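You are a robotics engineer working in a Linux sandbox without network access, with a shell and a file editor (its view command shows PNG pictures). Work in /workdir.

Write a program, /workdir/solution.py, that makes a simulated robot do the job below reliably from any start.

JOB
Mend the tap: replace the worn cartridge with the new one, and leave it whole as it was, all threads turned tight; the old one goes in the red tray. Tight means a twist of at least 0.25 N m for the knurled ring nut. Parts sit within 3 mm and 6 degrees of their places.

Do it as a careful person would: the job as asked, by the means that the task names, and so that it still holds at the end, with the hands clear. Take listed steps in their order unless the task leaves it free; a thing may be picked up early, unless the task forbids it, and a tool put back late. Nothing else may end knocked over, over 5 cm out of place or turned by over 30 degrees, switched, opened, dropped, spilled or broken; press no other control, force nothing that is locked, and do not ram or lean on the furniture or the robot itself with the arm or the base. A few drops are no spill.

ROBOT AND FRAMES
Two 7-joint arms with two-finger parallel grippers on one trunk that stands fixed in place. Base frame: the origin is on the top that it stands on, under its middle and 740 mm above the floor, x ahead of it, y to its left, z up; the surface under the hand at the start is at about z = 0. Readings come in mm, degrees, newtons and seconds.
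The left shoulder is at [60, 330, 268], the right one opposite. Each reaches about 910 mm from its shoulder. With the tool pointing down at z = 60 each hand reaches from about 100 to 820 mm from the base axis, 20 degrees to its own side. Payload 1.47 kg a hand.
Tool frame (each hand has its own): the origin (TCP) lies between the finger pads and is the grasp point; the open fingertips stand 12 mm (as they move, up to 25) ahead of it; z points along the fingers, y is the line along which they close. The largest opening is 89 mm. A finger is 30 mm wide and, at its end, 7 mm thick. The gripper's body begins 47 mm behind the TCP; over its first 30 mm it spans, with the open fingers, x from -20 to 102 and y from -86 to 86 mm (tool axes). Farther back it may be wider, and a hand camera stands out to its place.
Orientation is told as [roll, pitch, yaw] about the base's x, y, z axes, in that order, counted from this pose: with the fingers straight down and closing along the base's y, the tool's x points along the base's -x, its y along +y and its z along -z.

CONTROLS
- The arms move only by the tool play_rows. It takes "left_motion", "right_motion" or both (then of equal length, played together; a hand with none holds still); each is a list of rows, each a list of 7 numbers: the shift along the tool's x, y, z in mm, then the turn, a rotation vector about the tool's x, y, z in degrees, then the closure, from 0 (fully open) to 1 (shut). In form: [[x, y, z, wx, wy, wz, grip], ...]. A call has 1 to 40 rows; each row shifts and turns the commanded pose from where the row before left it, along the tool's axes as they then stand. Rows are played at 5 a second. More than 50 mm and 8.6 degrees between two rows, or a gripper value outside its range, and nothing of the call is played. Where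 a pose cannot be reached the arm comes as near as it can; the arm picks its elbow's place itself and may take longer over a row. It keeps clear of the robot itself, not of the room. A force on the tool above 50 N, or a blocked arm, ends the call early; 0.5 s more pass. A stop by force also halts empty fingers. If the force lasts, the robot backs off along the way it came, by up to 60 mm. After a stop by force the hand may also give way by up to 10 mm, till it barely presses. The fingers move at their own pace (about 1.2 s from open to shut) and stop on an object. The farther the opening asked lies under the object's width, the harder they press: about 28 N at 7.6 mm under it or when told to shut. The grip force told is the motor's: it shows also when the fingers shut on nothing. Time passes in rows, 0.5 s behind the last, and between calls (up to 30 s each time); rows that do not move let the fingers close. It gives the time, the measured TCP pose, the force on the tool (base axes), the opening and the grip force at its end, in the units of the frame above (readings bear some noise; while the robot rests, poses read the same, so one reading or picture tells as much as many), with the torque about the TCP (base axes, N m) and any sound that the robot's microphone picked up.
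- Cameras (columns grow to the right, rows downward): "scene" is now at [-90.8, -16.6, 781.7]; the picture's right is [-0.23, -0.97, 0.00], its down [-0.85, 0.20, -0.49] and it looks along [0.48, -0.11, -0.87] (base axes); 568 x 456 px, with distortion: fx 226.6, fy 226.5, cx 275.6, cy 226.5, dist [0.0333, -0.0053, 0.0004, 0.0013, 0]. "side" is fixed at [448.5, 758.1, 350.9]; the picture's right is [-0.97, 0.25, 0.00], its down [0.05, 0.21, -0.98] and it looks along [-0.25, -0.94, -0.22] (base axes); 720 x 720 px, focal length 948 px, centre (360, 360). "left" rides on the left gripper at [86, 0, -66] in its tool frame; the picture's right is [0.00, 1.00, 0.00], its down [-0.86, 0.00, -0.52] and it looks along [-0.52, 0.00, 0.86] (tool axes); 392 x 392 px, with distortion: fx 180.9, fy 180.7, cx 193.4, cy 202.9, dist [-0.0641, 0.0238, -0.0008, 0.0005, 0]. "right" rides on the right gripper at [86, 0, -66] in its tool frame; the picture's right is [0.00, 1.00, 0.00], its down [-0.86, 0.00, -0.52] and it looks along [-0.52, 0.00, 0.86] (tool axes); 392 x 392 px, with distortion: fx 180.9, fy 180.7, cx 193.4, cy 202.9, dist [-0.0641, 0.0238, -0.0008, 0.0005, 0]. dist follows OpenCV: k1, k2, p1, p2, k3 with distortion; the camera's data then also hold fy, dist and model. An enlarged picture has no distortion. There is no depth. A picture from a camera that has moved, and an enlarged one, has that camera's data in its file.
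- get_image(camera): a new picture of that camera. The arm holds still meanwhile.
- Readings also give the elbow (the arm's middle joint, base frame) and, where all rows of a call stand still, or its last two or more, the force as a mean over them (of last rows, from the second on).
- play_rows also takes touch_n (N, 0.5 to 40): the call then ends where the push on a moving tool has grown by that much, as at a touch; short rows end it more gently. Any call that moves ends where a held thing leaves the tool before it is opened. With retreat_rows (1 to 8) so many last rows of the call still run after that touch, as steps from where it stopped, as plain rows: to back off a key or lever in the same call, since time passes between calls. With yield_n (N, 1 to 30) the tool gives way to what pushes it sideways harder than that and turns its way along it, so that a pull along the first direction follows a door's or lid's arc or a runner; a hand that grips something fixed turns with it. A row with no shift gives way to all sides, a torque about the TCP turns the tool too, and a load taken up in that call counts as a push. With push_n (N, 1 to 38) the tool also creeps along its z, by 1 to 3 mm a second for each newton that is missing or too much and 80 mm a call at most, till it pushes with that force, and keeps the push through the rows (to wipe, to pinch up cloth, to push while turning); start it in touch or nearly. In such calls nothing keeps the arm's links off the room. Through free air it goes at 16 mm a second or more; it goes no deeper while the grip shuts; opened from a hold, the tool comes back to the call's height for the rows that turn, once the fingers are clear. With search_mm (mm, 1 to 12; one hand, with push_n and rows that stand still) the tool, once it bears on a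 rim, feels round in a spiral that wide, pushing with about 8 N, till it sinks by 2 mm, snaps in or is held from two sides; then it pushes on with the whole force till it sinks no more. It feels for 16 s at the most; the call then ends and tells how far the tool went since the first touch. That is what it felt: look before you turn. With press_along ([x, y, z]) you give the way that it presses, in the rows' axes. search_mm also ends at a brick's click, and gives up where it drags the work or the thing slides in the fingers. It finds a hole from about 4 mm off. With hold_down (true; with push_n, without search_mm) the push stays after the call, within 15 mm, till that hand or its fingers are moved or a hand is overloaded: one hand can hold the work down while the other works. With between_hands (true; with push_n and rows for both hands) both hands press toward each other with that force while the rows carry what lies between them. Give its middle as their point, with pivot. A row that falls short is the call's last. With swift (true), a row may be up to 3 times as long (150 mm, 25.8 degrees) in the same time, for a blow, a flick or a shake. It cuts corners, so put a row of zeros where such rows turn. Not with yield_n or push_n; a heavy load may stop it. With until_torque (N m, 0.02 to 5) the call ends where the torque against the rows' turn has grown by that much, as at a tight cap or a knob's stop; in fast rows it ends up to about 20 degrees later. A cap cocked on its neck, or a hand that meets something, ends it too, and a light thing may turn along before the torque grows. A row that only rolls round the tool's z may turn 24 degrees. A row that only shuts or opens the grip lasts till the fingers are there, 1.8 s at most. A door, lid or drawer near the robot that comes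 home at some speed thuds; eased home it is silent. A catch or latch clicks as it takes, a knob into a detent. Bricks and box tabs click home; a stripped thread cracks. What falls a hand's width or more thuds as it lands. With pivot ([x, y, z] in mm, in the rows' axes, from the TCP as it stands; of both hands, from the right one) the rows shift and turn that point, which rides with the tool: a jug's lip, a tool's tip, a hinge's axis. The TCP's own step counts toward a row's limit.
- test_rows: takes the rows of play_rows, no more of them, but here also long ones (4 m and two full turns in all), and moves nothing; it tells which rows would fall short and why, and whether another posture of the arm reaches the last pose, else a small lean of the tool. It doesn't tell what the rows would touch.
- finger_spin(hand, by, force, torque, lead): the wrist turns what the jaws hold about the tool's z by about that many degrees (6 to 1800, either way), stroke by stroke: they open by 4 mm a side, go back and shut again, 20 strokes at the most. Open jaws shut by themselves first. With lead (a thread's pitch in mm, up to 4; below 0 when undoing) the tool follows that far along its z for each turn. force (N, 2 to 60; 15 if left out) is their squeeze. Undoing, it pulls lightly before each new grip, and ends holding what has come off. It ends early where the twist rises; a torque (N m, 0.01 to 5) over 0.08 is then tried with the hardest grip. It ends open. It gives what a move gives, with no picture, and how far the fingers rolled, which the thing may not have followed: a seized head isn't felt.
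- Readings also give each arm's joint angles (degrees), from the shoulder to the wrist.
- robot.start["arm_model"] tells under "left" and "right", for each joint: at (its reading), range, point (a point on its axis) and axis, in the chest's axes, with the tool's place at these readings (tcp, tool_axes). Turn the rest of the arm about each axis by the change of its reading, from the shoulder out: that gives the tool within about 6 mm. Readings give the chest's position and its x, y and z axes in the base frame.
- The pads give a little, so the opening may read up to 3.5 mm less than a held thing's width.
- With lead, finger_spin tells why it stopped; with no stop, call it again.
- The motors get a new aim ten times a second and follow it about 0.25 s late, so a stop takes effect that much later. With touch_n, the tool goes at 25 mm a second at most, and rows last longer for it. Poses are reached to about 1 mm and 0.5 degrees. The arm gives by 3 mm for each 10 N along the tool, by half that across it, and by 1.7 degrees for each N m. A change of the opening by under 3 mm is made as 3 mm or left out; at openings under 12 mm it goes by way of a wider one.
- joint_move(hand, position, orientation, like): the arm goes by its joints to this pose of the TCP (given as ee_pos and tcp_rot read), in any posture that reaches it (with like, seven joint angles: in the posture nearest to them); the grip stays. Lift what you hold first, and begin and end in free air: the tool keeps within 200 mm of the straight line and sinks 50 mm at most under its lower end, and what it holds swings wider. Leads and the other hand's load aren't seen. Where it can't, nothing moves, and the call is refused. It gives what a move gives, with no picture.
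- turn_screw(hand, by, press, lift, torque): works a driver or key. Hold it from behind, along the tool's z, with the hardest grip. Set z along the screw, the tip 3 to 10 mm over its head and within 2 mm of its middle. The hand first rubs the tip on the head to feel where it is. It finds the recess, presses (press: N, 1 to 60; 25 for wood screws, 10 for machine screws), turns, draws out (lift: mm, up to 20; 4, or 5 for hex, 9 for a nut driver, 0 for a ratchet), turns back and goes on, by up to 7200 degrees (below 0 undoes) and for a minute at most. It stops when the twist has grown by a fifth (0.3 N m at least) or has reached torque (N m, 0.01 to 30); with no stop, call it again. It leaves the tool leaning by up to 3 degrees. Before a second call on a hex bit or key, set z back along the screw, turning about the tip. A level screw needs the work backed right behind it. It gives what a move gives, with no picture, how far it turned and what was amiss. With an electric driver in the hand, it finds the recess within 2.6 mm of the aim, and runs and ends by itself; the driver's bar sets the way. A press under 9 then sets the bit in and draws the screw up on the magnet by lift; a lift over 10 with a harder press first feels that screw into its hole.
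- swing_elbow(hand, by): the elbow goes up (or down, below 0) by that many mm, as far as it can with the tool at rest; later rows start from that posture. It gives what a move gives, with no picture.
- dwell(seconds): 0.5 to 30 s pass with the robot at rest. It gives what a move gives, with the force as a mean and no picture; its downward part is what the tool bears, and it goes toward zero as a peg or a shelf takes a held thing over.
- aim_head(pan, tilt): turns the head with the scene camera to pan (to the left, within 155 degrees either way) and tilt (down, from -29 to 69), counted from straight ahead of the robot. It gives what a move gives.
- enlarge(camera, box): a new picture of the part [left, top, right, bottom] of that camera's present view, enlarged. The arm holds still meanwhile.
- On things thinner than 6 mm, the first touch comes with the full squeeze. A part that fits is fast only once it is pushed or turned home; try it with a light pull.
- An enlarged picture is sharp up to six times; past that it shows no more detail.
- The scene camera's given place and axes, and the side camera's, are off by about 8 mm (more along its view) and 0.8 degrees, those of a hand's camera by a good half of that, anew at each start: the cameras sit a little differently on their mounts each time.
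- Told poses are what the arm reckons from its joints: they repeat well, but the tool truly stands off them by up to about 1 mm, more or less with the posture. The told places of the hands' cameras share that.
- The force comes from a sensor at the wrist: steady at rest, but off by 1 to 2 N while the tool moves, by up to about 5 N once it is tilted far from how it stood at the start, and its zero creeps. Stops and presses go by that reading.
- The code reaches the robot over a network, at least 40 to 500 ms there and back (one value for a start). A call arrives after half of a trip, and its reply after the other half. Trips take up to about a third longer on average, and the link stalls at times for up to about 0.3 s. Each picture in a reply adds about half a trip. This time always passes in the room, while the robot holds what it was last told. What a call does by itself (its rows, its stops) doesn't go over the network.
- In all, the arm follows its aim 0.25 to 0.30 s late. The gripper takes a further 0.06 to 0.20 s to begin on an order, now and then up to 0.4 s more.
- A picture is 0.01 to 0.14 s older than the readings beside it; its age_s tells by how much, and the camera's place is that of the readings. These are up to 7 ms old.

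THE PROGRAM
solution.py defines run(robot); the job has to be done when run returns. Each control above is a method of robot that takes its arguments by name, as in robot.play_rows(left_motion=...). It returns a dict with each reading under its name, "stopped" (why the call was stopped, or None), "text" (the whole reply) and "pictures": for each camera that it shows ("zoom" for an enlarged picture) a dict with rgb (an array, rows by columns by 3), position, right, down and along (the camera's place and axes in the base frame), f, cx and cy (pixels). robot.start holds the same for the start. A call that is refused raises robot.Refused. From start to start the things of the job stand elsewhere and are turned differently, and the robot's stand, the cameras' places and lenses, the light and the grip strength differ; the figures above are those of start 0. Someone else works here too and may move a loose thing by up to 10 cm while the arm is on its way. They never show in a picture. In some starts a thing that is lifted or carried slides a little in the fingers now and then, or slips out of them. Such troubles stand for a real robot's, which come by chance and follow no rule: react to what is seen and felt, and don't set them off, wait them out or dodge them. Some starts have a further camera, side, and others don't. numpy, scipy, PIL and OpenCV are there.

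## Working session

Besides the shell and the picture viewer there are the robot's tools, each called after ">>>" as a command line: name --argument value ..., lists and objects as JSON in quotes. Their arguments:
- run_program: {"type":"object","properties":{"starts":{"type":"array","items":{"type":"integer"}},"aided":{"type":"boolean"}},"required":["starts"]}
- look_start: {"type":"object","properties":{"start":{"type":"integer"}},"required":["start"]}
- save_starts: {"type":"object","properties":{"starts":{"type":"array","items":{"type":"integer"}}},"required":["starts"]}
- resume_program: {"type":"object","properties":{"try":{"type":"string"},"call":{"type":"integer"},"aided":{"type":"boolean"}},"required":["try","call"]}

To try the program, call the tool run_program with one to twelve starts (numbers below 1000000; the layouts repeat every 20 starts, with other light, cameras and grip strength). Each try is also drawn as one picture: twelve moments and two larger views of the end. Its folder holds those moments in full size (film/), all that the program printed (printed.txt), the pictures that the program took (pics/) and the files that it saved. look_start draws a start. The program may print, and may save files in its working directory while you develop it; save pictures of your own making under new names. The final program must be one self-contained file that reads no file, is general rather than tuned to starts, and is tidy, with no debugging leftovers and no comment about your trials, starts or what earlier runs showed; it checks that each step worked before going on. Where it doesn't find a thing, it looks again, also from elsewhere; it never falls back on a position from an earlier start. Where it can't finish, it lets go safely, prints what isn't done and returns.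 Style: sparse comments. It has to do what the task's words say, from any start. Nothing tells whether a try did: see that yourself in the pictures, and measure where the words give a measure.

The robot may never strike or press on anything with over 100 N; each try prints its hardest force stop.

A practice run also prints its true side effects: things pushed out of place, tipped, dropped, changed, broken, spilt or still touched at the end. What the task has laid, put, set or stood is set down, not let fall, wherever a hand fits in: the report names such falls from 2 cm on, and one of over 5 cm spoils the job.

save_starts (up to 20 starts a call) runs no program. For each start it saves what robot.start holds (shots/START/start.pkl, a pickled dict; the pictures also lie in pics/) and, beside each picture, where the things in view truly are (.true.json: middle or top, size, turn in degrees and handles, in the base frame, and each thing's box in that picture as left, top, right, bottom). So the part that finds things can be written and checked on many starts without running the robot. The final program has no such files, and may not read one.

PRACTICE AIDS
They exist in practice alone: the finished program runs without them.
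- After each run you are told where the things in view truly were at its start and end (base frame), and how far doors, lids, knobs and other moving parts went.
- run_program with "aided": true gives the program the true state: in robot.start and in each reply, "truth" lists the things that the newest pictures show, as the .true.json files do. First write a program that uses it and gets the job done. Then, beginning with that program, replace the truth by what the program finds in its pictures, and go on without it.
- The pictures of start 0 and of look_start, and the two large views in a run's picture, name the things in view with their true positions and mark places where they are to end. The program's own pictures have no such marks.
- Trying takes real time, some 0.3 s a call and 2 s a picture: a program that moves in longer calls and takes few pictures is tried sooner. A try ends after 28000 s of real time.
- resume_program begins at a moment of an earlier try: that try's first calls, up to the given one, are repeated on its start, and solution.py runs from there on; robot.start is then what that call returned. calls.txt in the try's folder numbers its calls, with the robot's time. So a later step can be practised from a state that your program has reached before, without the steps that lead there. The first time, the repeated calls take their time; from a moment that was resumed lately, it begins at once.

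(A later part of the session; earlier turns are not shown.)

```bash
cd /workdir && wc -l src/*.py && cat src/1_geom.py src/2_vision.py
```

```text
  168 src/1_geom.py
  172 src/2_vision.py
  183 src/3_arm.py
  225 src/4_bench.py
   87 src/5_search.py
  458 src/6_job.py
 1293 total
"""Replace a mixer tap's cartridge with the left arm and its hand camera. Units: mm, degrees, N."""
import contextlib
import functools
import itertools
import math

import cv2
import numpy as np
from scipy import ndimage
from scipy.optimize import least_squares, minimize
from scipy.spatial.transform import Rotation

UP = np.array([0.0, 0.0, 1.0])
FLAT = np.array([1.0, 1.0, 0.0])


class Mishap(Exception):
    """A step went wrong and may be tried again."""


class NoRoom(Mishap):
    """The hand cannot get to a place."""


class GiveUp(Exception):
    """The job cannot be finished."""


# Geometry

def unit(angle):
    angle = np.radians(angle)
    return np.stack([np.cos(angle), np.sin(angle), 0 * angle], -1)


def bearing(vector):
    return math.degrees(math.atan2(vector[1], vector[0]))


def wrap(angle):
    return (angle + 180) % 360 - 180


def span(vector):
    return np.linalg.norm(np.asarray(vector)[..., :2], axis=-1)


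def turned(yaw=0.0, pitch=0.0, roll=0.0):
    return Rotation.from_euler("xyz", [roll, pitch, yaw], degrees=True).as_matrix()


def lattice(xs, ys, zs):
    return np.stack(np.meshgrid(xs, ys, zs, indexing="ij"), -1).reshape(-1, 3).astype(float)


def around(reach, step):
    return step * np.arange(-(reach // step), reach // step + 1)


class Pose:
    def __init__(self, origin, axes=np.eye(3)):
        self.origin, self.axes = np.array(origin, float), axes

    def __call__(self, points):
        return self.origin + np.asarray(points) @ self.axes.T

    def __matmul__(self, other):
        return Pose(self(other.origin), self.axes @ other.axes)

    def inverse(self):
        return Pose(-self.origin @ self.axes, self.axes.T)

    @property
    def heading(self):
        return bearing(self.axes[:, 0])

    @property
    def tilt(self):
        return math.degrees(math.acos(np.clip(self.axes[2, 2], -1, 1)))


class Solid:
    """A box between two corners in a frame, or the upright cylinder inside that box."""

    def __init__(self, pose, low, high, cylinder=False):
        self.pose, self.back, self.cylinder = pose, pose.inverse(), cylinder
        self.low, self.high = np.array(low, float), np.array(high, float)

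    @classmethod
    def post(cls, pose, radius, height):
        return cls(pose, (-radius, -radius, 0), (radius, radius, height), True)

    def gap(self, points):
        local = self.back(points)
        out = np.maximum(self.low - local, local - self.high)
        if self.cylinder:
            out = np.stack([span(local) - self.high[0], out[..., 2]], -1)
        return np.linalg.norm(np.maximum(out, 0), axis=-1) + np.minimum(out.max(-1), 0)

    def corners(self):
        if self.cylinder:
            ring = self.high[0] * unit(np.arange(0, 360, 30))
            return self.pose(np.vstack([ring, ring + self.high[2] * UP]))
        return self.pose(lattice(*zip(self.low, self.high)))


class Shape:
    """A turned part: its (radius, height) profile, plus a handle along x and painted dots."""

    def __init__(self, profile, handle=None, dots=()):
        self.profile, self.dots = np.array(profile, float), dots
        self.radius, self.height = self.profile.max(0)
        self.handle = Solid(Pose((0, 0, 0)), *handle) if handle else None
        section = cv2.fillPoly(np.zeros((400, 160), np.uint8), [np.int32(4 * self.profile + [0, 8])], 1)
        self.section = cv2.erode(section, np.ones((5, 5), np.uint8)) > 0

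    def solids(self, pose):
        solids = [Solid.post(pose, self.radius, self.height)]
        return solids + ([Solid(pose, self.handle.low, self.handle.high)] if self.handle else [])

    def corners(self, pose):
        return np.vstack([solid.corners() for solid in self.solids(pose)])

    def laid(self, point, axes):
        """The pose in which the part, so turned, rests with its middle over a point."""
        lowest = self.corners(Pose((0, 0, 0), axes))[:, 2].min()
        return Pose(point - self.height / 2 * axes[:, 2] * FLAT - lowest * UP, axes)

    def middle(self, pose):
        return pose(self.height / 2 * UP)

    def contains(self, points):
        rows = np.clip(4 * points[..., 2] + 8, 0, 399).astype(int)
        inside = self.section[rows, np.clip(4 * span(points), 0, 159).astype(int)]
        return inside | (self.handle.gap(points) < -0.5) if self.handle else inside

    def outline(self, eye):
        """Points on the edges that an eye sees, and the edges' directions, in the part's frame."""
        points, directions, lines = [], [], []
        rings = [(0, r, h) for r, h in self.profile if r > 0] + list(self.dots)
        for side, radius, height in rings:
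            angles = np.linspace(0, 360, max(14, int(2.5 * radius)), endpoint=False)
            points.append(radius * unit(angles) + [0, side, height])
            directions.append(unit(angles + 90))
        for (r0, h0), (r1, h1) in zip(self.profile, self.profile[1:]):
            if h0 - h1 > 5 and abs(r0 - r1) < 1 and span(eye) > r0 > 0:
                for sign in (-1, 1):
                    rim = r0 * unit(bearing(eye) + sign * math.degrees(math.acos(r0 / span(eye))))
                    lines.append((rim + h0 * UP, rim + h1 * UP))
        if self.handle:
            lines += [(a, b) for a, b in itertools.combinations(self.handle.corners(), 2)
                      if np.count_nonzero(a - b) == 1 and max(a[0], b[0]) > 2 * self.radius]
        for a, b in lines:
            length = np.linalg.norm(b - a)
            points.append(np.linspace(a, b, int(length / 3) + 3)[1:-1])
            directions.append(np.tile((b - a) / length, (len(points[-1]), 1)))
        points, directions = np.vstack(points), np.vstack(directions)
        rays = (eye - points) / np.linalg.norm(eye - points, axis=1, keepdims=True)
        seen = ~self.contains(points + rays * np.geomspace(1, 90, 40)[:, None, None]).any(0)
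        return points[seen], directions[seen]


LEVER = Shape([(0, 27), (18.9, 27), (21.1, 22.3), (21.1, 15.4), (20.9, 0), (0, 0)],
              handle=((18, -10, 19), (88, 10, 26.5)), dots=((4, 2.8, 27), (-4, 2.8, 27)))
DOME = Shape([(11.9, 32.9), (22.4, 30.5), (26.1, 23.8), (25.7, 0), (23.5, 0), (23.5, 23), (21, 29)])
NUT = Shape([(12.5, 17.8), (22.2, 17.6), (22.2, 0), (19, 0), (19, 15), (11.7, 16.4)])
CARTRIDGE = Shape([(0, 77.8), (4.2, 77.8), (5.1, 76.5), (5.1, 55.6), (10, 55.6), (11.1, 54), (11.1, 40),
                   (14.9, 40), (14.9, 1.6), (0, 0)])


# Vision

class View:
    """A picture whose camera is corrected by a mounting error: a shift and a turn in its own axes."""

    def __init__(self, picture, error, green):
        self.picture, self.green = picture, green
        axes = np.array([picture["right"], picture["down"], picture["along"]], float).T
        self.camera = Pose(picture["position"], axes) @ Pose(error[:3], turned(*error[:2:-1]))
        self.eye, self.axes = self.camera.origin, self.camera.axes
        self.fields = {}

    def project(self, points):
        local = (np.asarray(points) - self.eye) @ self.axes
        depth = np.maximum(local[..., 2], 1)
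        x, y = np.clip(local[..., 0] / depth, -2, 2), np.clip(local[..., 1] / depth, -2, 2)
        if "dist" in self.picture:
            k1, k2, p1, p2, k3 = self.picture["dist"]
            r2 = x * x + y * y
            gain = 1 + r2 * (k1 + r2 * (k2 + r2 * k3))
            x, y = (x * gain + 2 * p1 * x * y + p2 * (r2 + 2 * x * x),
                    y * gain + 2 * p2 * x * y + p1 * (r2 + 2 * y * y))
        f = self.picture["f"]
        return np.stack([f * x + self.picture["cx"], self.picture.get("fy", f) * y + self.picture["cy"]], -1)

    def scale(self, point):
        return self.picture["f"] / ((point - self.eye) @ self.axes[:, 2])

    def sample(self, image, points):
        """Values of an image under a two-dimensional array of points; zero outside the picture."""
        return cv2.remap(np.float32(image), np.float32(self.project(points)), None, cv2.INTER_LINEAR)

    def logs(self, blur):
        return np.log(cv2.GaussianBlur(np.float32(self.picture["rgb"]), (0, 0), blur) + 8)

    def tint(self):
        logs = self.logs(0.8)
        return np.dstack([logs[..., 0] - logs[..., 1], logs[..., 2] - logs[..., 1]]) - self.green

    def table_tint(self):
        """The tint of the table, which is the least red of the large surfaces."""
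        tints = self.tint()[:220].reshape(-1, 2)
        rough = np.median(tints[tints[:, 0] < np.percentile(tints[:, 0], 20)], 0)
        return np.median(tints[span(tints - rough) < 0.1], 0)

    def colour(self, name):
        red, blue = np.moveaxis(self.tint(), -1, 0)
        return {"table": np.hypot(red - 0.02, blue - 0.01) < 0.09,
                "paper": np.hypot(red - 0.16, blue - 0.13) < 0.09,
                "wood": (abs(red - 0.34) < 0.13) & (abs(blue + 0.21) < 0.18),
                "red": (red > 0.45) & (blue > -0.15),
                "blue": blue - red > 0.35,
                "brass": (blue < -0.45) & (red > 0.1)}[name]

    def edges(self, blur):
        """Edge direction as a unit vector at twice its angle, so that light and dark sides agree."""
        if blur not in self.fields:
            logs = self.logs(1.4)
            gx, gy = cv2.Sobel(logs, -1, 1, 0) / 8, cv2.Sobel(logs, -1, 0, 1) / 8
            xx, yy, xy = (gx * gx).sum(2), (gy * gy).sum(2), (gx * gy).sum(2)
            field = np.dstack([yy - xx, -2 * xy]) / (xx + yy + 0.03 ** 2)[..., None]
            self.fields[blur] = cv2.GaussianBlur(field, (0, 0), blur)
        return self.fields[blur]

    def bare(self, colour):
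        """Where a surface of this colour shows with nothing on it, not even chrome that mirrors it."""
        return ndimage.binary_erosion(self.colour(colour) & (span(self.edges(0.8)) < 0.4), iterations=4)

    def agreement(self, outline, pose, shifts, blur):
        """How well the picture's edges follow an outline at a pose, for each of the shifts."""
        points = pose(outline[0])
        along = self.project(points + 0.1 * outline[1] @ pose.axes.T) - self.project(points)
        angle = 2 * np.arctan2(along[:, 1], along[:, 0])
        found = self.sample(self.edges(blur), points + shifts[:, None])
        return (found[..., 0] @ np.cos(angle) + found[..., 1] @ np.sin(angle)) / len(points)


def fits(views, shape, guesses, reach, frees):
    """Poses near the guesses that fit the views best, each with a score from 0 to 1.

    Each entry of frees names what is refined: shifts along x, y, z and turns a, b, c about them.
    """
    def outlines(pose):
        return [shape.outline(pose.inverse()(view.eye)) for view in views]

    def scores(lines, pose, shifts, blur):
        return np.mean([view.agreement(line, pose, shifts, blur) for view, line in zip(views, lines)], 0)

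    def varied(pose, free, values):
        change = np.zeros(6)
        change[["xyzabc".index(name) for name in free]] = values
        turn = Rotation.from_rotvec(np.radians(2 * change[3:])).as_matrix()
        return Pose(pose.origin + change[:3], turn @ pose.axes)

    def refine(pose, free):
        for blur, size in ((coarse, step), (0.8, 0.5)):
            lines = outlines(pose)
            simplex = size * np.vstack([np.zeros(len(free)), np.eye(len(free))])
            best = minimize(lambda x: -scores(lines, varied(pose, free, x), np.zeros((1, 3)), blur)[0], simplex[0],
                            method="Nelder-Mead", bounds=[(-10, 10)] * len(free),
                            options=dict(initial_simplex=simplex, xatol=0.05, fatol=1e-3))
            pose = varied(pose, free, best.x)
        return pose, -best.fun

    step, coarse = (1.5, 2.5) if max(reach) <= 12 else (2.5, 5)
    shifts = lattice(*(around(r, step) for r in reach))
    rough = []
    for guess in guesses:
        values = scores(outlines(guess), guess, shifts, coarse)
        rough.append((Pose(guess.origin + shifts[values.argmax()], guess.axes), values.max()))
    rough.sort(key=lambda item: -item[1])
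    return [refine(pose, free) for pose, _ in rough[:4 + len(rough) // 40] for free in frees]


def best_of(scored):
    return max(scored, key=lambda item: item[1])


def fit(views, shape, guesses, reach, free):
    return best_of(fits(views, shape, guesses, reach, [free]))


def find_lug(view, pose):
    """The cartridge's pose turned so that x points at its red lug, or None if no lug shows."""
    lug = lattice((15.5, 16.7, 17.8), np.linspace(-2.2, 2.2, 7), (32, 35, 38, 40))
    points = np.array([pose(lug @ turned(angle).T) for angle in range(360)])
    red = view.sample(np.clip(view.tint()[..., 0] / 0.5, 0, 1) * ~view.colour("brass"), points).mean(1)
    contrast = red - np.maximum(np.roll(red, 25), np.roll(red, -25))
    peak = int(ndimage.gaussian_filter1d(contrast, 2, mode="wrap").argmax())
    return Pose(pose.origin, pose.axes @ turned(peak)) if contrast[peak] > 0.35 else None


class Plan:
    """Colours of several views laid on a level plane, except where a sheet stands in the way."""

    STEP = 4
    XS, YS = np.arange(-100, 860, STEP), np.arange(-700, 700, STEP)

    def __init__(self, views, height, sheet=None):
        self.views, self.sheet = views, sheet
        self.points = lattice(self.XS, self.YS, [height]).reshape(len(self.XS), len(self.YS), 3)

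    def visible(self, view):
        if not self.sheet:
            return True
        eye, points = self.sheet.back(view.eye), self.sheet.back(self.points)
        share = np.clip(eye[0] / (eye[0] - points[..., :1] + 1e-9), 0, 1)
        return self.sheet.gap(self.sheet.pose(eye + share * (points - eye))) > 1

    def layer(self, colour):
        return np.max([view.sample(view.colour(colour), self.points) * self.visible(view) for view in self.views], 0)

    def match(self, patches, headings, region, least):
        """The pose at which patches (colour, weight, x0, x1, half width) collect most, or None if too little."""
        offsets = around(260, self.STEP)
        window = lattice(offsets, offsets, [0]).reshape(len(offsets), len(offsets), 3)
        layers = {colour: self.layer(colour) for colour, *_ in patches}
        allowed, best = region.gap(self.points) <= 0, (None, least)
        for heading in headings:
            x, y = window @ unit(heading), window @ unit(heading + 90)
            total = 0
            for colour, weight, x0, x1, half in patches:
                kernel = np.float32((x > x0) & (x < x1) & (abs(y) < half))
                total = total + cv2.filter2D(layers[colour], -1, kernel * weight / kernel.sum())
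            total = np.where(allowed, total, -1)
            if total.max() > best[1]:
                near = ndimage.label(total > total.max() - 0.01)[0]
                place = self.points[near == near.flat[total.argmax()]].mean(0) * FLAT
                best = Pose(place, turned(heading)), total.max()
        return best[0]
```

```bash
cd /workdir && cat src/3_arm.py src/4_bench.py
```

```text
# Arms. A stance is a hand's place with its yaw, pitch and roll; the yaw counts whole turns of the wrist.
# A hand's frame is its tool frame turned upright, so that its camera stands out along -x.

TOOL = np.diag([-1.0, 1.0, -1.0])
SHOULDER = np.array([60.0, 330.0, 0.0])
EYE, WRIST = np.array([-86.0, 0.0, 66.0]), 250 * UP
REACH = 690
WIDEST = 88.8
FINGERTIPS = 25


def stance(point, yaw, pitch=0.0, roll=0.0):
    return np.array([*point, yaw, pitch, roll])


def frame(place):
    return Pose(place[:3], turned(*place[3:]))


def raised(place, by):
    return place + stance(by * UP, 0)


def backed(place, by):
    return stance(frame(place)(by * UP), *place[3:])


def carried(place, old, new):
    """A stance moved along with a thing that went from an old pose to a new one."""
    change = new @ old.inverse()
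    return stance(change(place[:3]), place[3] + change.heading, place[4])


def yaws(first=0.0, step=15):
    return first + np.arange(-360, 450, step)


def hand_boxes(opening):
    """Corners of boxes round a hand's body, camera, wrist and fingers, in the hand's frame."""
    boxes = [((-20, -45, 47), (20, 45, 77)), ((-38, -50, 77), (38, 50, 200)), ((-104, -20, 47), (-70, 20, 100)),
             ((-50, -50, 200), (50, 50, 300))]
    for out, low, high in ((12, -24, 2), (24, 2, 42), (42, 42, 77)):
        boxes += [((-15, y, low), (15, y + out, high)) for y in (opening / 2, -opening / 2 - out)]
    return boxes


@functools.lru_cache
def hull(opening):
    """Points on those boxes."""
    return np.vstack([lattice(*(np.linspace(a, b, 2 + int(b - a > 25) + int(b - a > 80)) for a, b in zip(*box)))
                      for box in hand_boxes(opening)])


class Arm:
    def __init__(self, robot, side):
        self.robot, self.side, self.reply = robot, side, robot.start
        self.sign = 1 if side == "left" else -1
        self.shoulder = SHOULDER * [1, self.sign, 1]
        self.opening, self.sounds = min(self.width, WIDEST), ""
        self.error, self.green, self.lens = np.zeros(6), None, None
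        self.held = self.hold = None
        self.aim = stance(self.position, self.easy_yaw(self.position) + self.sign * self.read("joint angles")[6])
        self.aim = self.measured

    def easy_yaw(self, point):
        """The yaw at which the wrist stands in the middle of its range."""
        return 180 * self.sign + bearing(point[:3] - self.shoulder)

    def read(self, name):
        return np.array(self.reply[f"{self.side}_{name}"], float)

    @property
    def position(self):
        return self.read("ee_pos")

    @property
    def force(self):
        return self.read("contact_force")

    @property
    def width(self):
        return float(self.read("gripper_width"))

    @property
    def measured(self):
        roll, pitch, yaw = self.read("tcp_rot")
        return np.array([*self.position, self.aim[3] + wrap(yaw - self.aim[3]), pitch, roll])

    @property
    def hand(self):
        return frame(self.measured)

    def call(self, control, **arguments):
        reply = getattr(self.robot, control)(**arguments)
        self.reply = {**self.reply, **reply}
        self.sounds += reply["text"].partition("heard:")[2].split("\n")[0]
        return reply

    def rows(self, start, goal, step, turn):
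        change = goal - start
        count = math.ceil(max(np.linalg.norm(change[:3]) / step, np.abs(change[3:]).sum() / turn, 1))
        frames = [frame(place) for place in np.linspace(start, goal, count + 1)]
        moves = [before.inverse() @ after for before, after in zip(frames, frames[1:])]
        return [[*TOOL @ move.origin, *TOOL @ Rotation.from_matrix(move.axes).as_rotvec(degrees=True),
                 1 - self.opening / WIDEST] for move in moves]

    def can_follow(self, places):
        legs = zip([self.aim, *places], places)
        rows = [row for start, goal in legs for row in self.rows(start, goal, 120, 45)]
        return "fall short" not in self.robot.test_rows(**{f"{self.side}_motion": rows})["text"]

    def move(self, goal, step=35, turn=8, hold=0, **guard):
        """Go straight to a stance. True if the guard, a touch or a twist, ended the move."""
        rows = self.rows(self.aim, goal, step, turn) + self.rows(goal, goal, step, turn) * hold
        for first in range(0, len(rows), 40):
            reply = self.call("play_rows", **{f"{self.side}_motion": rows[first:first + 40]}, **guard)
            self.aim = self.aim + (goal - self.aim) * min(1, 40 / (len(rows) - first))
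            if reply["stopped"]:
                self.aim = self.measured
                if guard and "asked" in reply["stopped"]:
                    return True
                if "left the tool" in reply["stopped"] and self.opening > 0:
                    return self.move(goal, step, turn, hold, **guard)
                raise Mishap(reply["stopped"])
        return False

    def reach(self, goal, within=0.5, **pace):
        """Go to a stance in free air, and correct by the readings."""
        self.move(goal, hold=1, **pace)
        for _ in range(2):
            if np.abs(self.measured - goal).max() < within:
                return
            self.aim = self.measured
            self.move(goal, hold=1, **pace)
        if np.abs(self.measured - goal).max() > within + 2:
            self.aim = self.measured
            raise Mishap("the arm fell short")

    def rest(self, rows=1):
        self.move(self.aim, hold=rows - 1)

    def jaws(self, opening):
        self.opening = min(opening, WIDEST)
        self.rest(3)

    def bear(self, height, limit, zero):
        """Push or pull toward a height in small steps, giving way sideways, up to a force or a sound."""
        way, heard = np.sign(height - self.position[2]), self.sounds
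        for _ in range(45):
            force = self.force - zero
            if way * (height - self.position[2]) < 0.3 or abs(force[2]) > limit or self.sounds != heard:
                return
            self.move(self.aim + stance(0.1 * force * FLAT + 2 * way * UP, 0), hold=2)

    def relax(self):
        self.move(self.measured, hold=1)

    def raise_elbow(self):
        """Bring the elbow back over the line from shoulder to wrist when it has drifted sideways."""
        if abs((self.read("elbow") - self.shoulder) @ unit(self.easy_yaw(self.hand(WRIST)) + 90)) > 70:
            self.call("swing_elbow", hand=self.side, by=150)

    def view(self, picture):
        return View(picture, self.error, self.green)

    def look(self):
        picture = self.call("get_image", camera=self.side)["pictures"][self.side]
        self.lens = picture, self.hand
        if self.green is None:
            self.green = View(picture, self.error, 0).table_tint()
        return self.view(picture)

    def zoom(self, centre, half):
        """An enlarged view of so many mm round a point."""
        picture, hand = self.lens
        view, point = self.view(picture), hand(self.hand.inverse()(centre))
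        size = min(picture["rgb"].shape[:2])
        half = int(np.clip(half * view.scale(point), 20, size // 2))
        x, y = (int(np.clip(value, half, size - half)) for value in view.project(point))
        reply = self.call("enlarge", camera=self.side, box=[x - half, y - half, x + half, y + half])
        return self.view(reply["pictures"]["zoom"])


# The bench

CEILING = 330
CRUISE = 100
OUTLOOKS = ((300, 100, 20), (230, -20, 0), (260, -60, 200), (330, 220, 200), (420, -20, 110), (400, 250, 60))
BOARD = (("wood", 2, -56, 56, 65), ("wood", -1.5, -80, 80, 90))
TRAY = (("red", 2, -66, 66, 51), ("red", -1.7, -86, 86, 71))
LEAFLET = (("paper", 1, 0, 30, 210), ("table", 1, -30, -4, 240), ("table", -3, 0, 30, 210), ("table", 2, 0, 30, 250))
BLUE_BODY = (("blue", 1, -12, 12, 12),)
BOARD_TOP, TRAY_FLOOR = 15, 4
BACK_WALL, SIDE_WALL = 450, 685  # room behind the tap and to its right
BASE = Pose((0, 0, 0))
ROBOT = (Solid.post(Pose(SHOULDER), 66, 340), Solid.post(Pose(SHOULDER * [1, -1, 1]), 66, 340),
         Solid.post(BASE, 54, 45), Solid(BASE, (-80, -28, 0), (80, 28, 110)), Solid(BASE, (-95, -25, 0), (15, 25, 800)))


class Part:
    """seat: height of its foot on the tap. grip: height of the TCP over its foot. width: what the jaws then read.

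    facing: for a part that must point along the spout, its best heading in the hand.
    tips: the opening with which the fingertips press on its top.
    likeness: the score from which a fit is sure to be this part.
    """

    def __init__(self, name, shape, seat, grip, width, facing=None, tips=4):
        self.name, self.shape, self.seat, self.grip, self.width = name, shape, seat, grip, width
        self.facing, self.tips, self.opening, self.pose = facing, tips, width + 19, None
        self.likeness = {CARTRIDGE: 0.48, NUT: 0.76}.get(shape, 0.6)


class Bench:
    """What is known of the work place, and how the left hand gets about in it and looks at it."""

    def __init__(self, robot):
        self.arm = self.left = Arm(robot, "left")
        self.right = Arm(robot, "right")
        self.troubles = (Mishap, GiveUp, robot.Refused)
        self.lever = Part("lever", LEVER, 144, 23, 41.6, facing=0, tips=12)
        self.dome = Part("dome", DOME, 105, 26, 51.3, tips=26)
        self.nut = Part("ring nut", NUT, 108, 24, 44.4)
        self.worn = Part("worn cartridge", CARTRIDGE, 82, 67, 21.7)
        self.new = Part("new cartridge", CARTRIDGE, 82, 67, 21.7, facing=165)
        self.parts = (self.lever, self.dome, self.nut, self.worn, self.new)
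        self.tap = self.tray = self.leaflet = None

    @property
    def other(self):
        return self.right if self.arm is self.left else self.left

    def seat(self, part):
        return self.tap @ Pose(part.seat * UP)

    def on_tap(self, point):
        return span(point[:3] - self.tap.origin) < 8

    def in_tray(self, points):
        return (np.abs(self.tray.inverse()(points))[..., :2] < (62, 47)).all(-1)

    def floor(self, points):
        """Height of the surface under points: the board, the tray or the table."""
        on_board = (np.abs(self.tap.inverse()(points))[..., :2] < (57, 66)).all(-1)
        return BOARD_TOP * on_board + TRAY_FLOOR * self.in_tray(points)

    def solids(self, part=None, tap=True):
        """All known things but the part; without tap, not the tap and what is on it either."""
        solids = [*ROBOT] + ([self.leaflet] if self.leaflet else [])
        if self.tap:
            solids += [Solid(self.tap, (-2000, -2000, 0), (-BACK_WALL, 2000, 2000)),
                       Solid(self.tap, (-2000, SIDE_WALL, 0), (2000, 2000, 2000))]
        if self.tray:
            solids += [Solid(self.tray @ Pose((0, 0, 0), turned(side)), (x - 6, -y - 5, 0), (x + 6, y + 5, 25))
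                       for side, x, y in ((0, 64, 50), (90, 49, 65), (180, 64, 50), (270, 49, 65))]
        if self.tap and tap:
            solids += [Solid(self.tap, (-57, -66, 0), (57, 66, 10)), Solid(self.tap, (-12, -86, 0), (12, 86, 10)),
                       Solid.post(self.tap, 26, 117), Solid(self.tap, (0, -12, 40), (124, 12, 82))]
        for other in self.parts:
            if other.pose and other not in (part, self.left.held, self.right.held) and (tap or not self.on_tap(other.pose.origin)):
                solids += other.shape.solids(other.pose)
        return solids

    def room(self, points, part=None, tap=True):
        """The least gap between known things and each row of points."""
        return np.min([solid.gap(points).min(-1) for solid in self.solids(part, tap)], 0)

    def hand_room(self, place, part):
        hand, tap = frame(place), not self.on_tap(place)
        corners = np.vstack([solid.corners() for solid in self.solids(part, tap)])
        gaps = [Solid(hand, *box).gap(corners).min() for box in hand_boxes(part.opening)]
        return min(self.room(hand(hull(part.opening)), part, tap), *gaps)

    def travel(self, goal, onward=()):
        """Go up, across and down to a stance, past all known things. False if there is no such way."""
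        arm, start, ways = self.arm, self.arm.aim, []
        body = hull(round(max(arm.opening, arm.width)))
        if arm.held:
            body = np.vstack([body, arm.held.shape.corners(arm.hold)])
        heights = np.linspace(max(start[2], goal[2]), max(start[2], CEILING), 16)
        for middle in ((start + goal) / 2, np.r_[start[:3], goal[3:]], np.r_[goal[:3], start[3:]]):
            path = np.vstack([np.linspace(start, middle, 8), np.linspace(middle, goal, 8)])
            swept = np.vstack([frame(raised(place, -place[2]))(body) for place in path])
            for height in heights:
                high = height + swept[:, 2].min() > (CRUISE if span(goal - start) > 25 else 20)
                if high and self.room(swept + height * UP) > 10:
                    ways.append([raised(place, height - place[2]) for place in (start, middle, goal)])
                    break
        for rise, middle, over in sorted(ways, key=lambda way: way[0][2] // 40):
            if arm.can_follow([rise, middle, over, goal, *onward]):
                straight = np.allclose(middle, (rise + over) / 2)
                for place in [rise, over] if straight else [rise, middle, over]:
                    if np.abs(place - arm.aim).max() > 1:
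                        arm.move(place, step=self.pace)
                arm.raise_elbow()
                arm.reach(goal, within=1.5, step=self.pace)
                return True
        return False

    @property
    def pace(self):
        return 15 if self.arm.held or self.arm is self.right else 35

    def approach(self, options, lift, part):
        """Travel to a height over the best of some (stance, cost) options that has room and is in reach."""
        ranked = []
        for goal, cost in options:
            strain = abs(goal[3] - self.arm.easy_yaw(goal))
            if strain < 165 and span(frame(goal)(WRIST) - self.arm.shoulder) < REACH:
                room = self.hand_room(goal, part)
                if room > 3:
                    ranked.append((cost + 3 * max(0, 25 - room) + 0.05 * strain + max(0, strain - 130), goal))
        for _, goal in sorted(ranked, key=lambda item: item[0])[:25]:
            if self.travel(raised(goal, lift), [goal]):
                return goal
        raise NoRoom("the hand has no room")

    def sight(self, part, guess, reach, free="xy", view=None):
        """The part's pose near a guess as the camera sees it now, or None."""
        view = view or self.arm.zoom(part.shape.middle(guess), 45 + reach[0] / 2)
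        turns, free = ((-8, 0, 8), free + "c") if part is self.lever else ((0,), free)
        pose, score = fit([view], part.shape, [Pose(guess.origin, turned(t) @ guess.axes) for t in turns], reach, free)
        return pose if score > 0.3 else None

    def sweep(self):
        """Wide views of the bench, one more each time."""
        views = []
        for x, y, yaw in OUTLOOKS:
            if self.travel(stance((x, y, CEILING), yaw)):
                views.append(self.arm.look())
                yield views

    def stow(self, arm):
        """Put an empty hand out of the other one's way."""
        active, self.arm = self.arm, arm
        side = np.clip(self.tap.origin[1] - SIDE_WALL + 180, -420, -260)
        home = stance((290, 400, CEILING), 180) if arm is self.left else stance((470, side, CEILING), -40)
        try:
            if not self.travel(home):
                raise NoRoom(f"the {arm.side} hand cannot make way")
        finally:
            self.arm = active

    def use(self, arm):
        if arm is not self.arm:
            self.stow(self.arm)
            self.arm = arm

    def survey(self):
        """Find the tap, the leaflet, the tray and the new cartridge."""
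        self.right.opening = 0
        self.right.move(raised(self.right.aim, CEILING - self.right.aim[2]))
        if self.right.aim[1] > -60:
            self.right.move(stance((470, -60, CEILING), -15))
        self.right.move(stance((470, -260, CEILING), -40))
        self.left.move(raised(self.left.aim, CEILING - self.left.aim[2]))
        for views in self.sweep():
            if len(views) >= 3 and self.lay_out(views):
                break
        if not (self.tap and self.tray):
            raise GiveUp("the tap or the tray was not found")
        self.stow(self.right)
        self.calibrate()
        self.lay_out([self.arm.view(view.picture) for view in views], tap=self.tap)
        for part in (self.lever, self.dome, self.nut, self.worn):
            part.pose = self.seat(part)

    def lay_out(self, views, tap=None):
        plan = Plan(views, 0)
        foot = plan.match(LEAFLET, range(-45, 46, 3), Solid(BASE, (200, -250, -1), (700, 550, 50)), 1.5)
        if foot:
            self.leaflet = Solid(foot @ Pose((-10, 0, 0), turned(pitch=27)), (0, -225, -100), (200, 225, 305))
        region = Solid(BASE, (-40, -400, -1), (570, 500, 50))
        self.tap = tap or Plan(views, BOARD_TOP, self.leaflet).match(BOARD, range(150, 211, 6), region, 0.6)
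        self.tray = Plan(views, 14, self.leaflet).match(TRAY, range(0, 180, 10), region, 0.6) or self.tray
        self.new.pose = Plan(views, 22, self.leaflet).match(BLUE_BODY, [0], region, 0.3) or self.new.pose
        return self.leaflet and self.tap and self.tray and self.new.pose

    def calibrate(self):
        """Find the tap's axis and the camera's mounting error from the lever, seen from all round."""
        def misfit(values):
            seat = Pose((*values[6:8], self.lever.seat), turned(values[8]))
            misses = [values[:3] / 5, values[3:6] / 0.6]
            for picture, seen in sightings:
                camera = View(picture, values[:6], 0).camera
                pose = camera @ seen
                miss = (pose(top) - seat(top)) @ camera.axes
                ray = seen(top) / np.linalg.norm(seen(top))
                misses += [np.cross(miss, ray) / 0.3, [miss @ ray / 2, wrap(pose.heading - seat.heading) / 0.8]]
            return np.concatenate(misses)

        top, sightings, easy = self.lever.shape.height * UP, [], self.arm.easy_yaw(self.tap.origin)
        values = np.r_[self.arm.error, self.tap.origin[:2], self.tap.heading]
        for height, turn in ((285, 110), (210, 110), (210, 40), (210, -40), (210, -110), (285, -110), (250, 0)):
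            self.lever.pose = self.seat(self.lever)
            if not self.travel(stance(self.tap(height * UP), easy + turn)):
                continue
            reach = (6, 6, 6) if sightings else (25, 25, 10)
            view = self.arm.zoom(self.lever.pose(top / 2), 45 + reach[0])
            pose = self.sight(self.lever, self.lever.pose, reach, "xyz", view)
            if pose:
                sightings.append((view.picture, view.camera.inverse() @ pose))
                values = least_squares(misfit, values, loss="soft_l1").x
                self.arm.error, self.tap = values[:6], Pose((*values[6:8], 0), turned(values[8]))
        if len(sightings) < 4:
            raise GiveUp("the tap's lever was not seen well enough")
```

```bash
cd /workdir && cat src/5_search.py
```

```text
# Finding a part that has fallen or has been moved

class Finder(Bench):

    def overlook(self, point, part, not_from=None):
        """Go to where the camera has a clear view of a place on the bench."""
        options = []
        for height, aside, yaw in itertools.product((200, 290), (0, -200, 200), range(0, 360, 30)):
            place = point * FLAT + height * UP + aside * unit(yaw + 90)
            goal = stance(place, self.arm.easy_yaw(place) + wrap(yaw - self.arm.easy_yaw(place)))
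            eye = frame(goal)(EYE)
            room = self.room(np.linspace(eye, point * FLAT + 45 * UP, 30), part)
            alike = not_from is not None and span(eye - not_from) < 110
            far = max(0, span(place - self.arm.shoulder) - 600)
            options.append((goal, 0.1 * height + 0.2 * abs(aside) + 4 * max(0, 30 - room) + 80 * alike + far))
        return self.approach(options, 0, part)

    def resting(self, shape, point):
        """The poses in which a part can lie near a point."""
        floors = set(self.floor(point + 30 * unit(np.arange(0, 360, 45))))
        if shape.handle:
            ways = [(-25 * unit(heading), turned(heading, 7 if roll % 180 else 0, roll))
                    for heading in range(0, 360, 10) for roll in (0, 60, 90, 120, 180, 240, 270, 300)]
        else:
            lying = [turned(heading, tilt) for heading in range(0, 360, 15) for tilt in (85, 90)]
            ways = [(0, axes) for axes in (turned(), turned(0, 180), *lying)]
        return [shape.laid(point * FLAT + shift + floor * UP, axes) for floor in floors for shift, axes in ways]

    def identify(self, point, part):
        """The part's best pose near a point, judged from two sides, and its score."""
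        views = [self.arm.zoom(point + 15 * UP, 85)]
        self.overlook(point, part, not_from=views[0].eye)
        views.append(self.arm.zoom(point + 15 * UP, 85))
        guesses = self.resting(part.shape, point)
        pose, score = fit(views, part.shape, guesses, (30, 30, 0), "xyc")
        leaning, leaning_score = fit(views, part.shape, guesses, (30, 30, 0), "xyzabc")
        if leaning_score > score + 0.07 and -5 < part.shape.corners(leaning)[:, 2].min() < 30:
            pose, score = leaning, leaning_score
        body = pose(lattice(around(10, 5), around(10, 5), range(4, 40, 4)))[None]
        blue = np.mean([view.sample(view.colour("blue"), body) for view in views]) > 0.15
        other = self.room(part.shape.middle(pose)[None], part) < 0
        return pose, 0 if other or (part.shape is CARTRIDGE and blue != (part is self.new)) else score

    def left_on_tap(self, part):
        """Whether the part sits on or over its seat."""
        seat = self.seat(part)
        self.approach([(stance(self.tap(230 * UP), yaw), 0) for yaw in yaws()], 0, part)
        guesses = [seat @ Pose(9 * UP, turned(turn)) for turn in (range(0, 360, 15) if part is self.lever else [0])]
        view = self.arm.zoom(part.shape.middle(guesses[0]), 70)
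        pose, score = fit([view], part.shape, guesses, (0, 0, 21), "zc" if part is self.lever else "z")
        if score > 0.35 and pose.origin[2] > part.seat - 3:
            part.pose = pose
        return part.pose is not None

    def search(self, part):
        """Look for a part wherever the bench has not yet been seen bare, nearest to its last place first."""
        hint, part.pose = part.shape.middle(part.pose or self.tap), None
        if span(hint - self.tap.origin) < 70 and self.left_on_tap(part):
            return
        cells = Plan([], 0).points
        floor = self.floor(cells)
        cells = cells + floor[..., None] * UP
        unclear = (cells[..., 0] > 40) & (span(cells - hint) < 450)
        unclear &= self.room((cells * FLAT + 12 * UP)[..., None, :], part) > 0
        point, best = hint, (None, 0.85 * part.likeness)
        for _ in range(45):
            with contextlib.suppress(NoRoom):
                self.overlook(point, part)
                view = self.arm.look()
                for colour, height in (("table", 0), ("wood", BOARD_TOP), ("red", TRAY_FLOOR)):
                    seen = (view.sample(view.bare(colour), cells) > 0.5) & (span(cells - view.eye) < 450)
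                    unclear &= ~seen | (floor != height)
                near = ndimage.binary_opening(unclear, np.ones((3, 3))) & (span(cells - point) < 40)
                if near.sum() > 25:
                    point = cells[near].mean(0)
                    best = max(best, self.identify(point, part), key=lambda item: item[1])
            unclear &= span(cells - point) > 25
            solid, wide = (ndimage.uniform_filter(np.float32(unclear), size) for size in (6, 30))
            cost = np.where(solid > 0.7, span(cells - hint) + 400 * wide, np.inf)
            if best[1] > part.likeness or np.isinf(cost.min()):
                break
            point = cells.reshape(-1, 3)[cost.argmin()]
        part.pose = best[0]
        if not part.pose and not self.left_on_tap(part):
            raise GiveUp(f"the {part.name} was not found")
```

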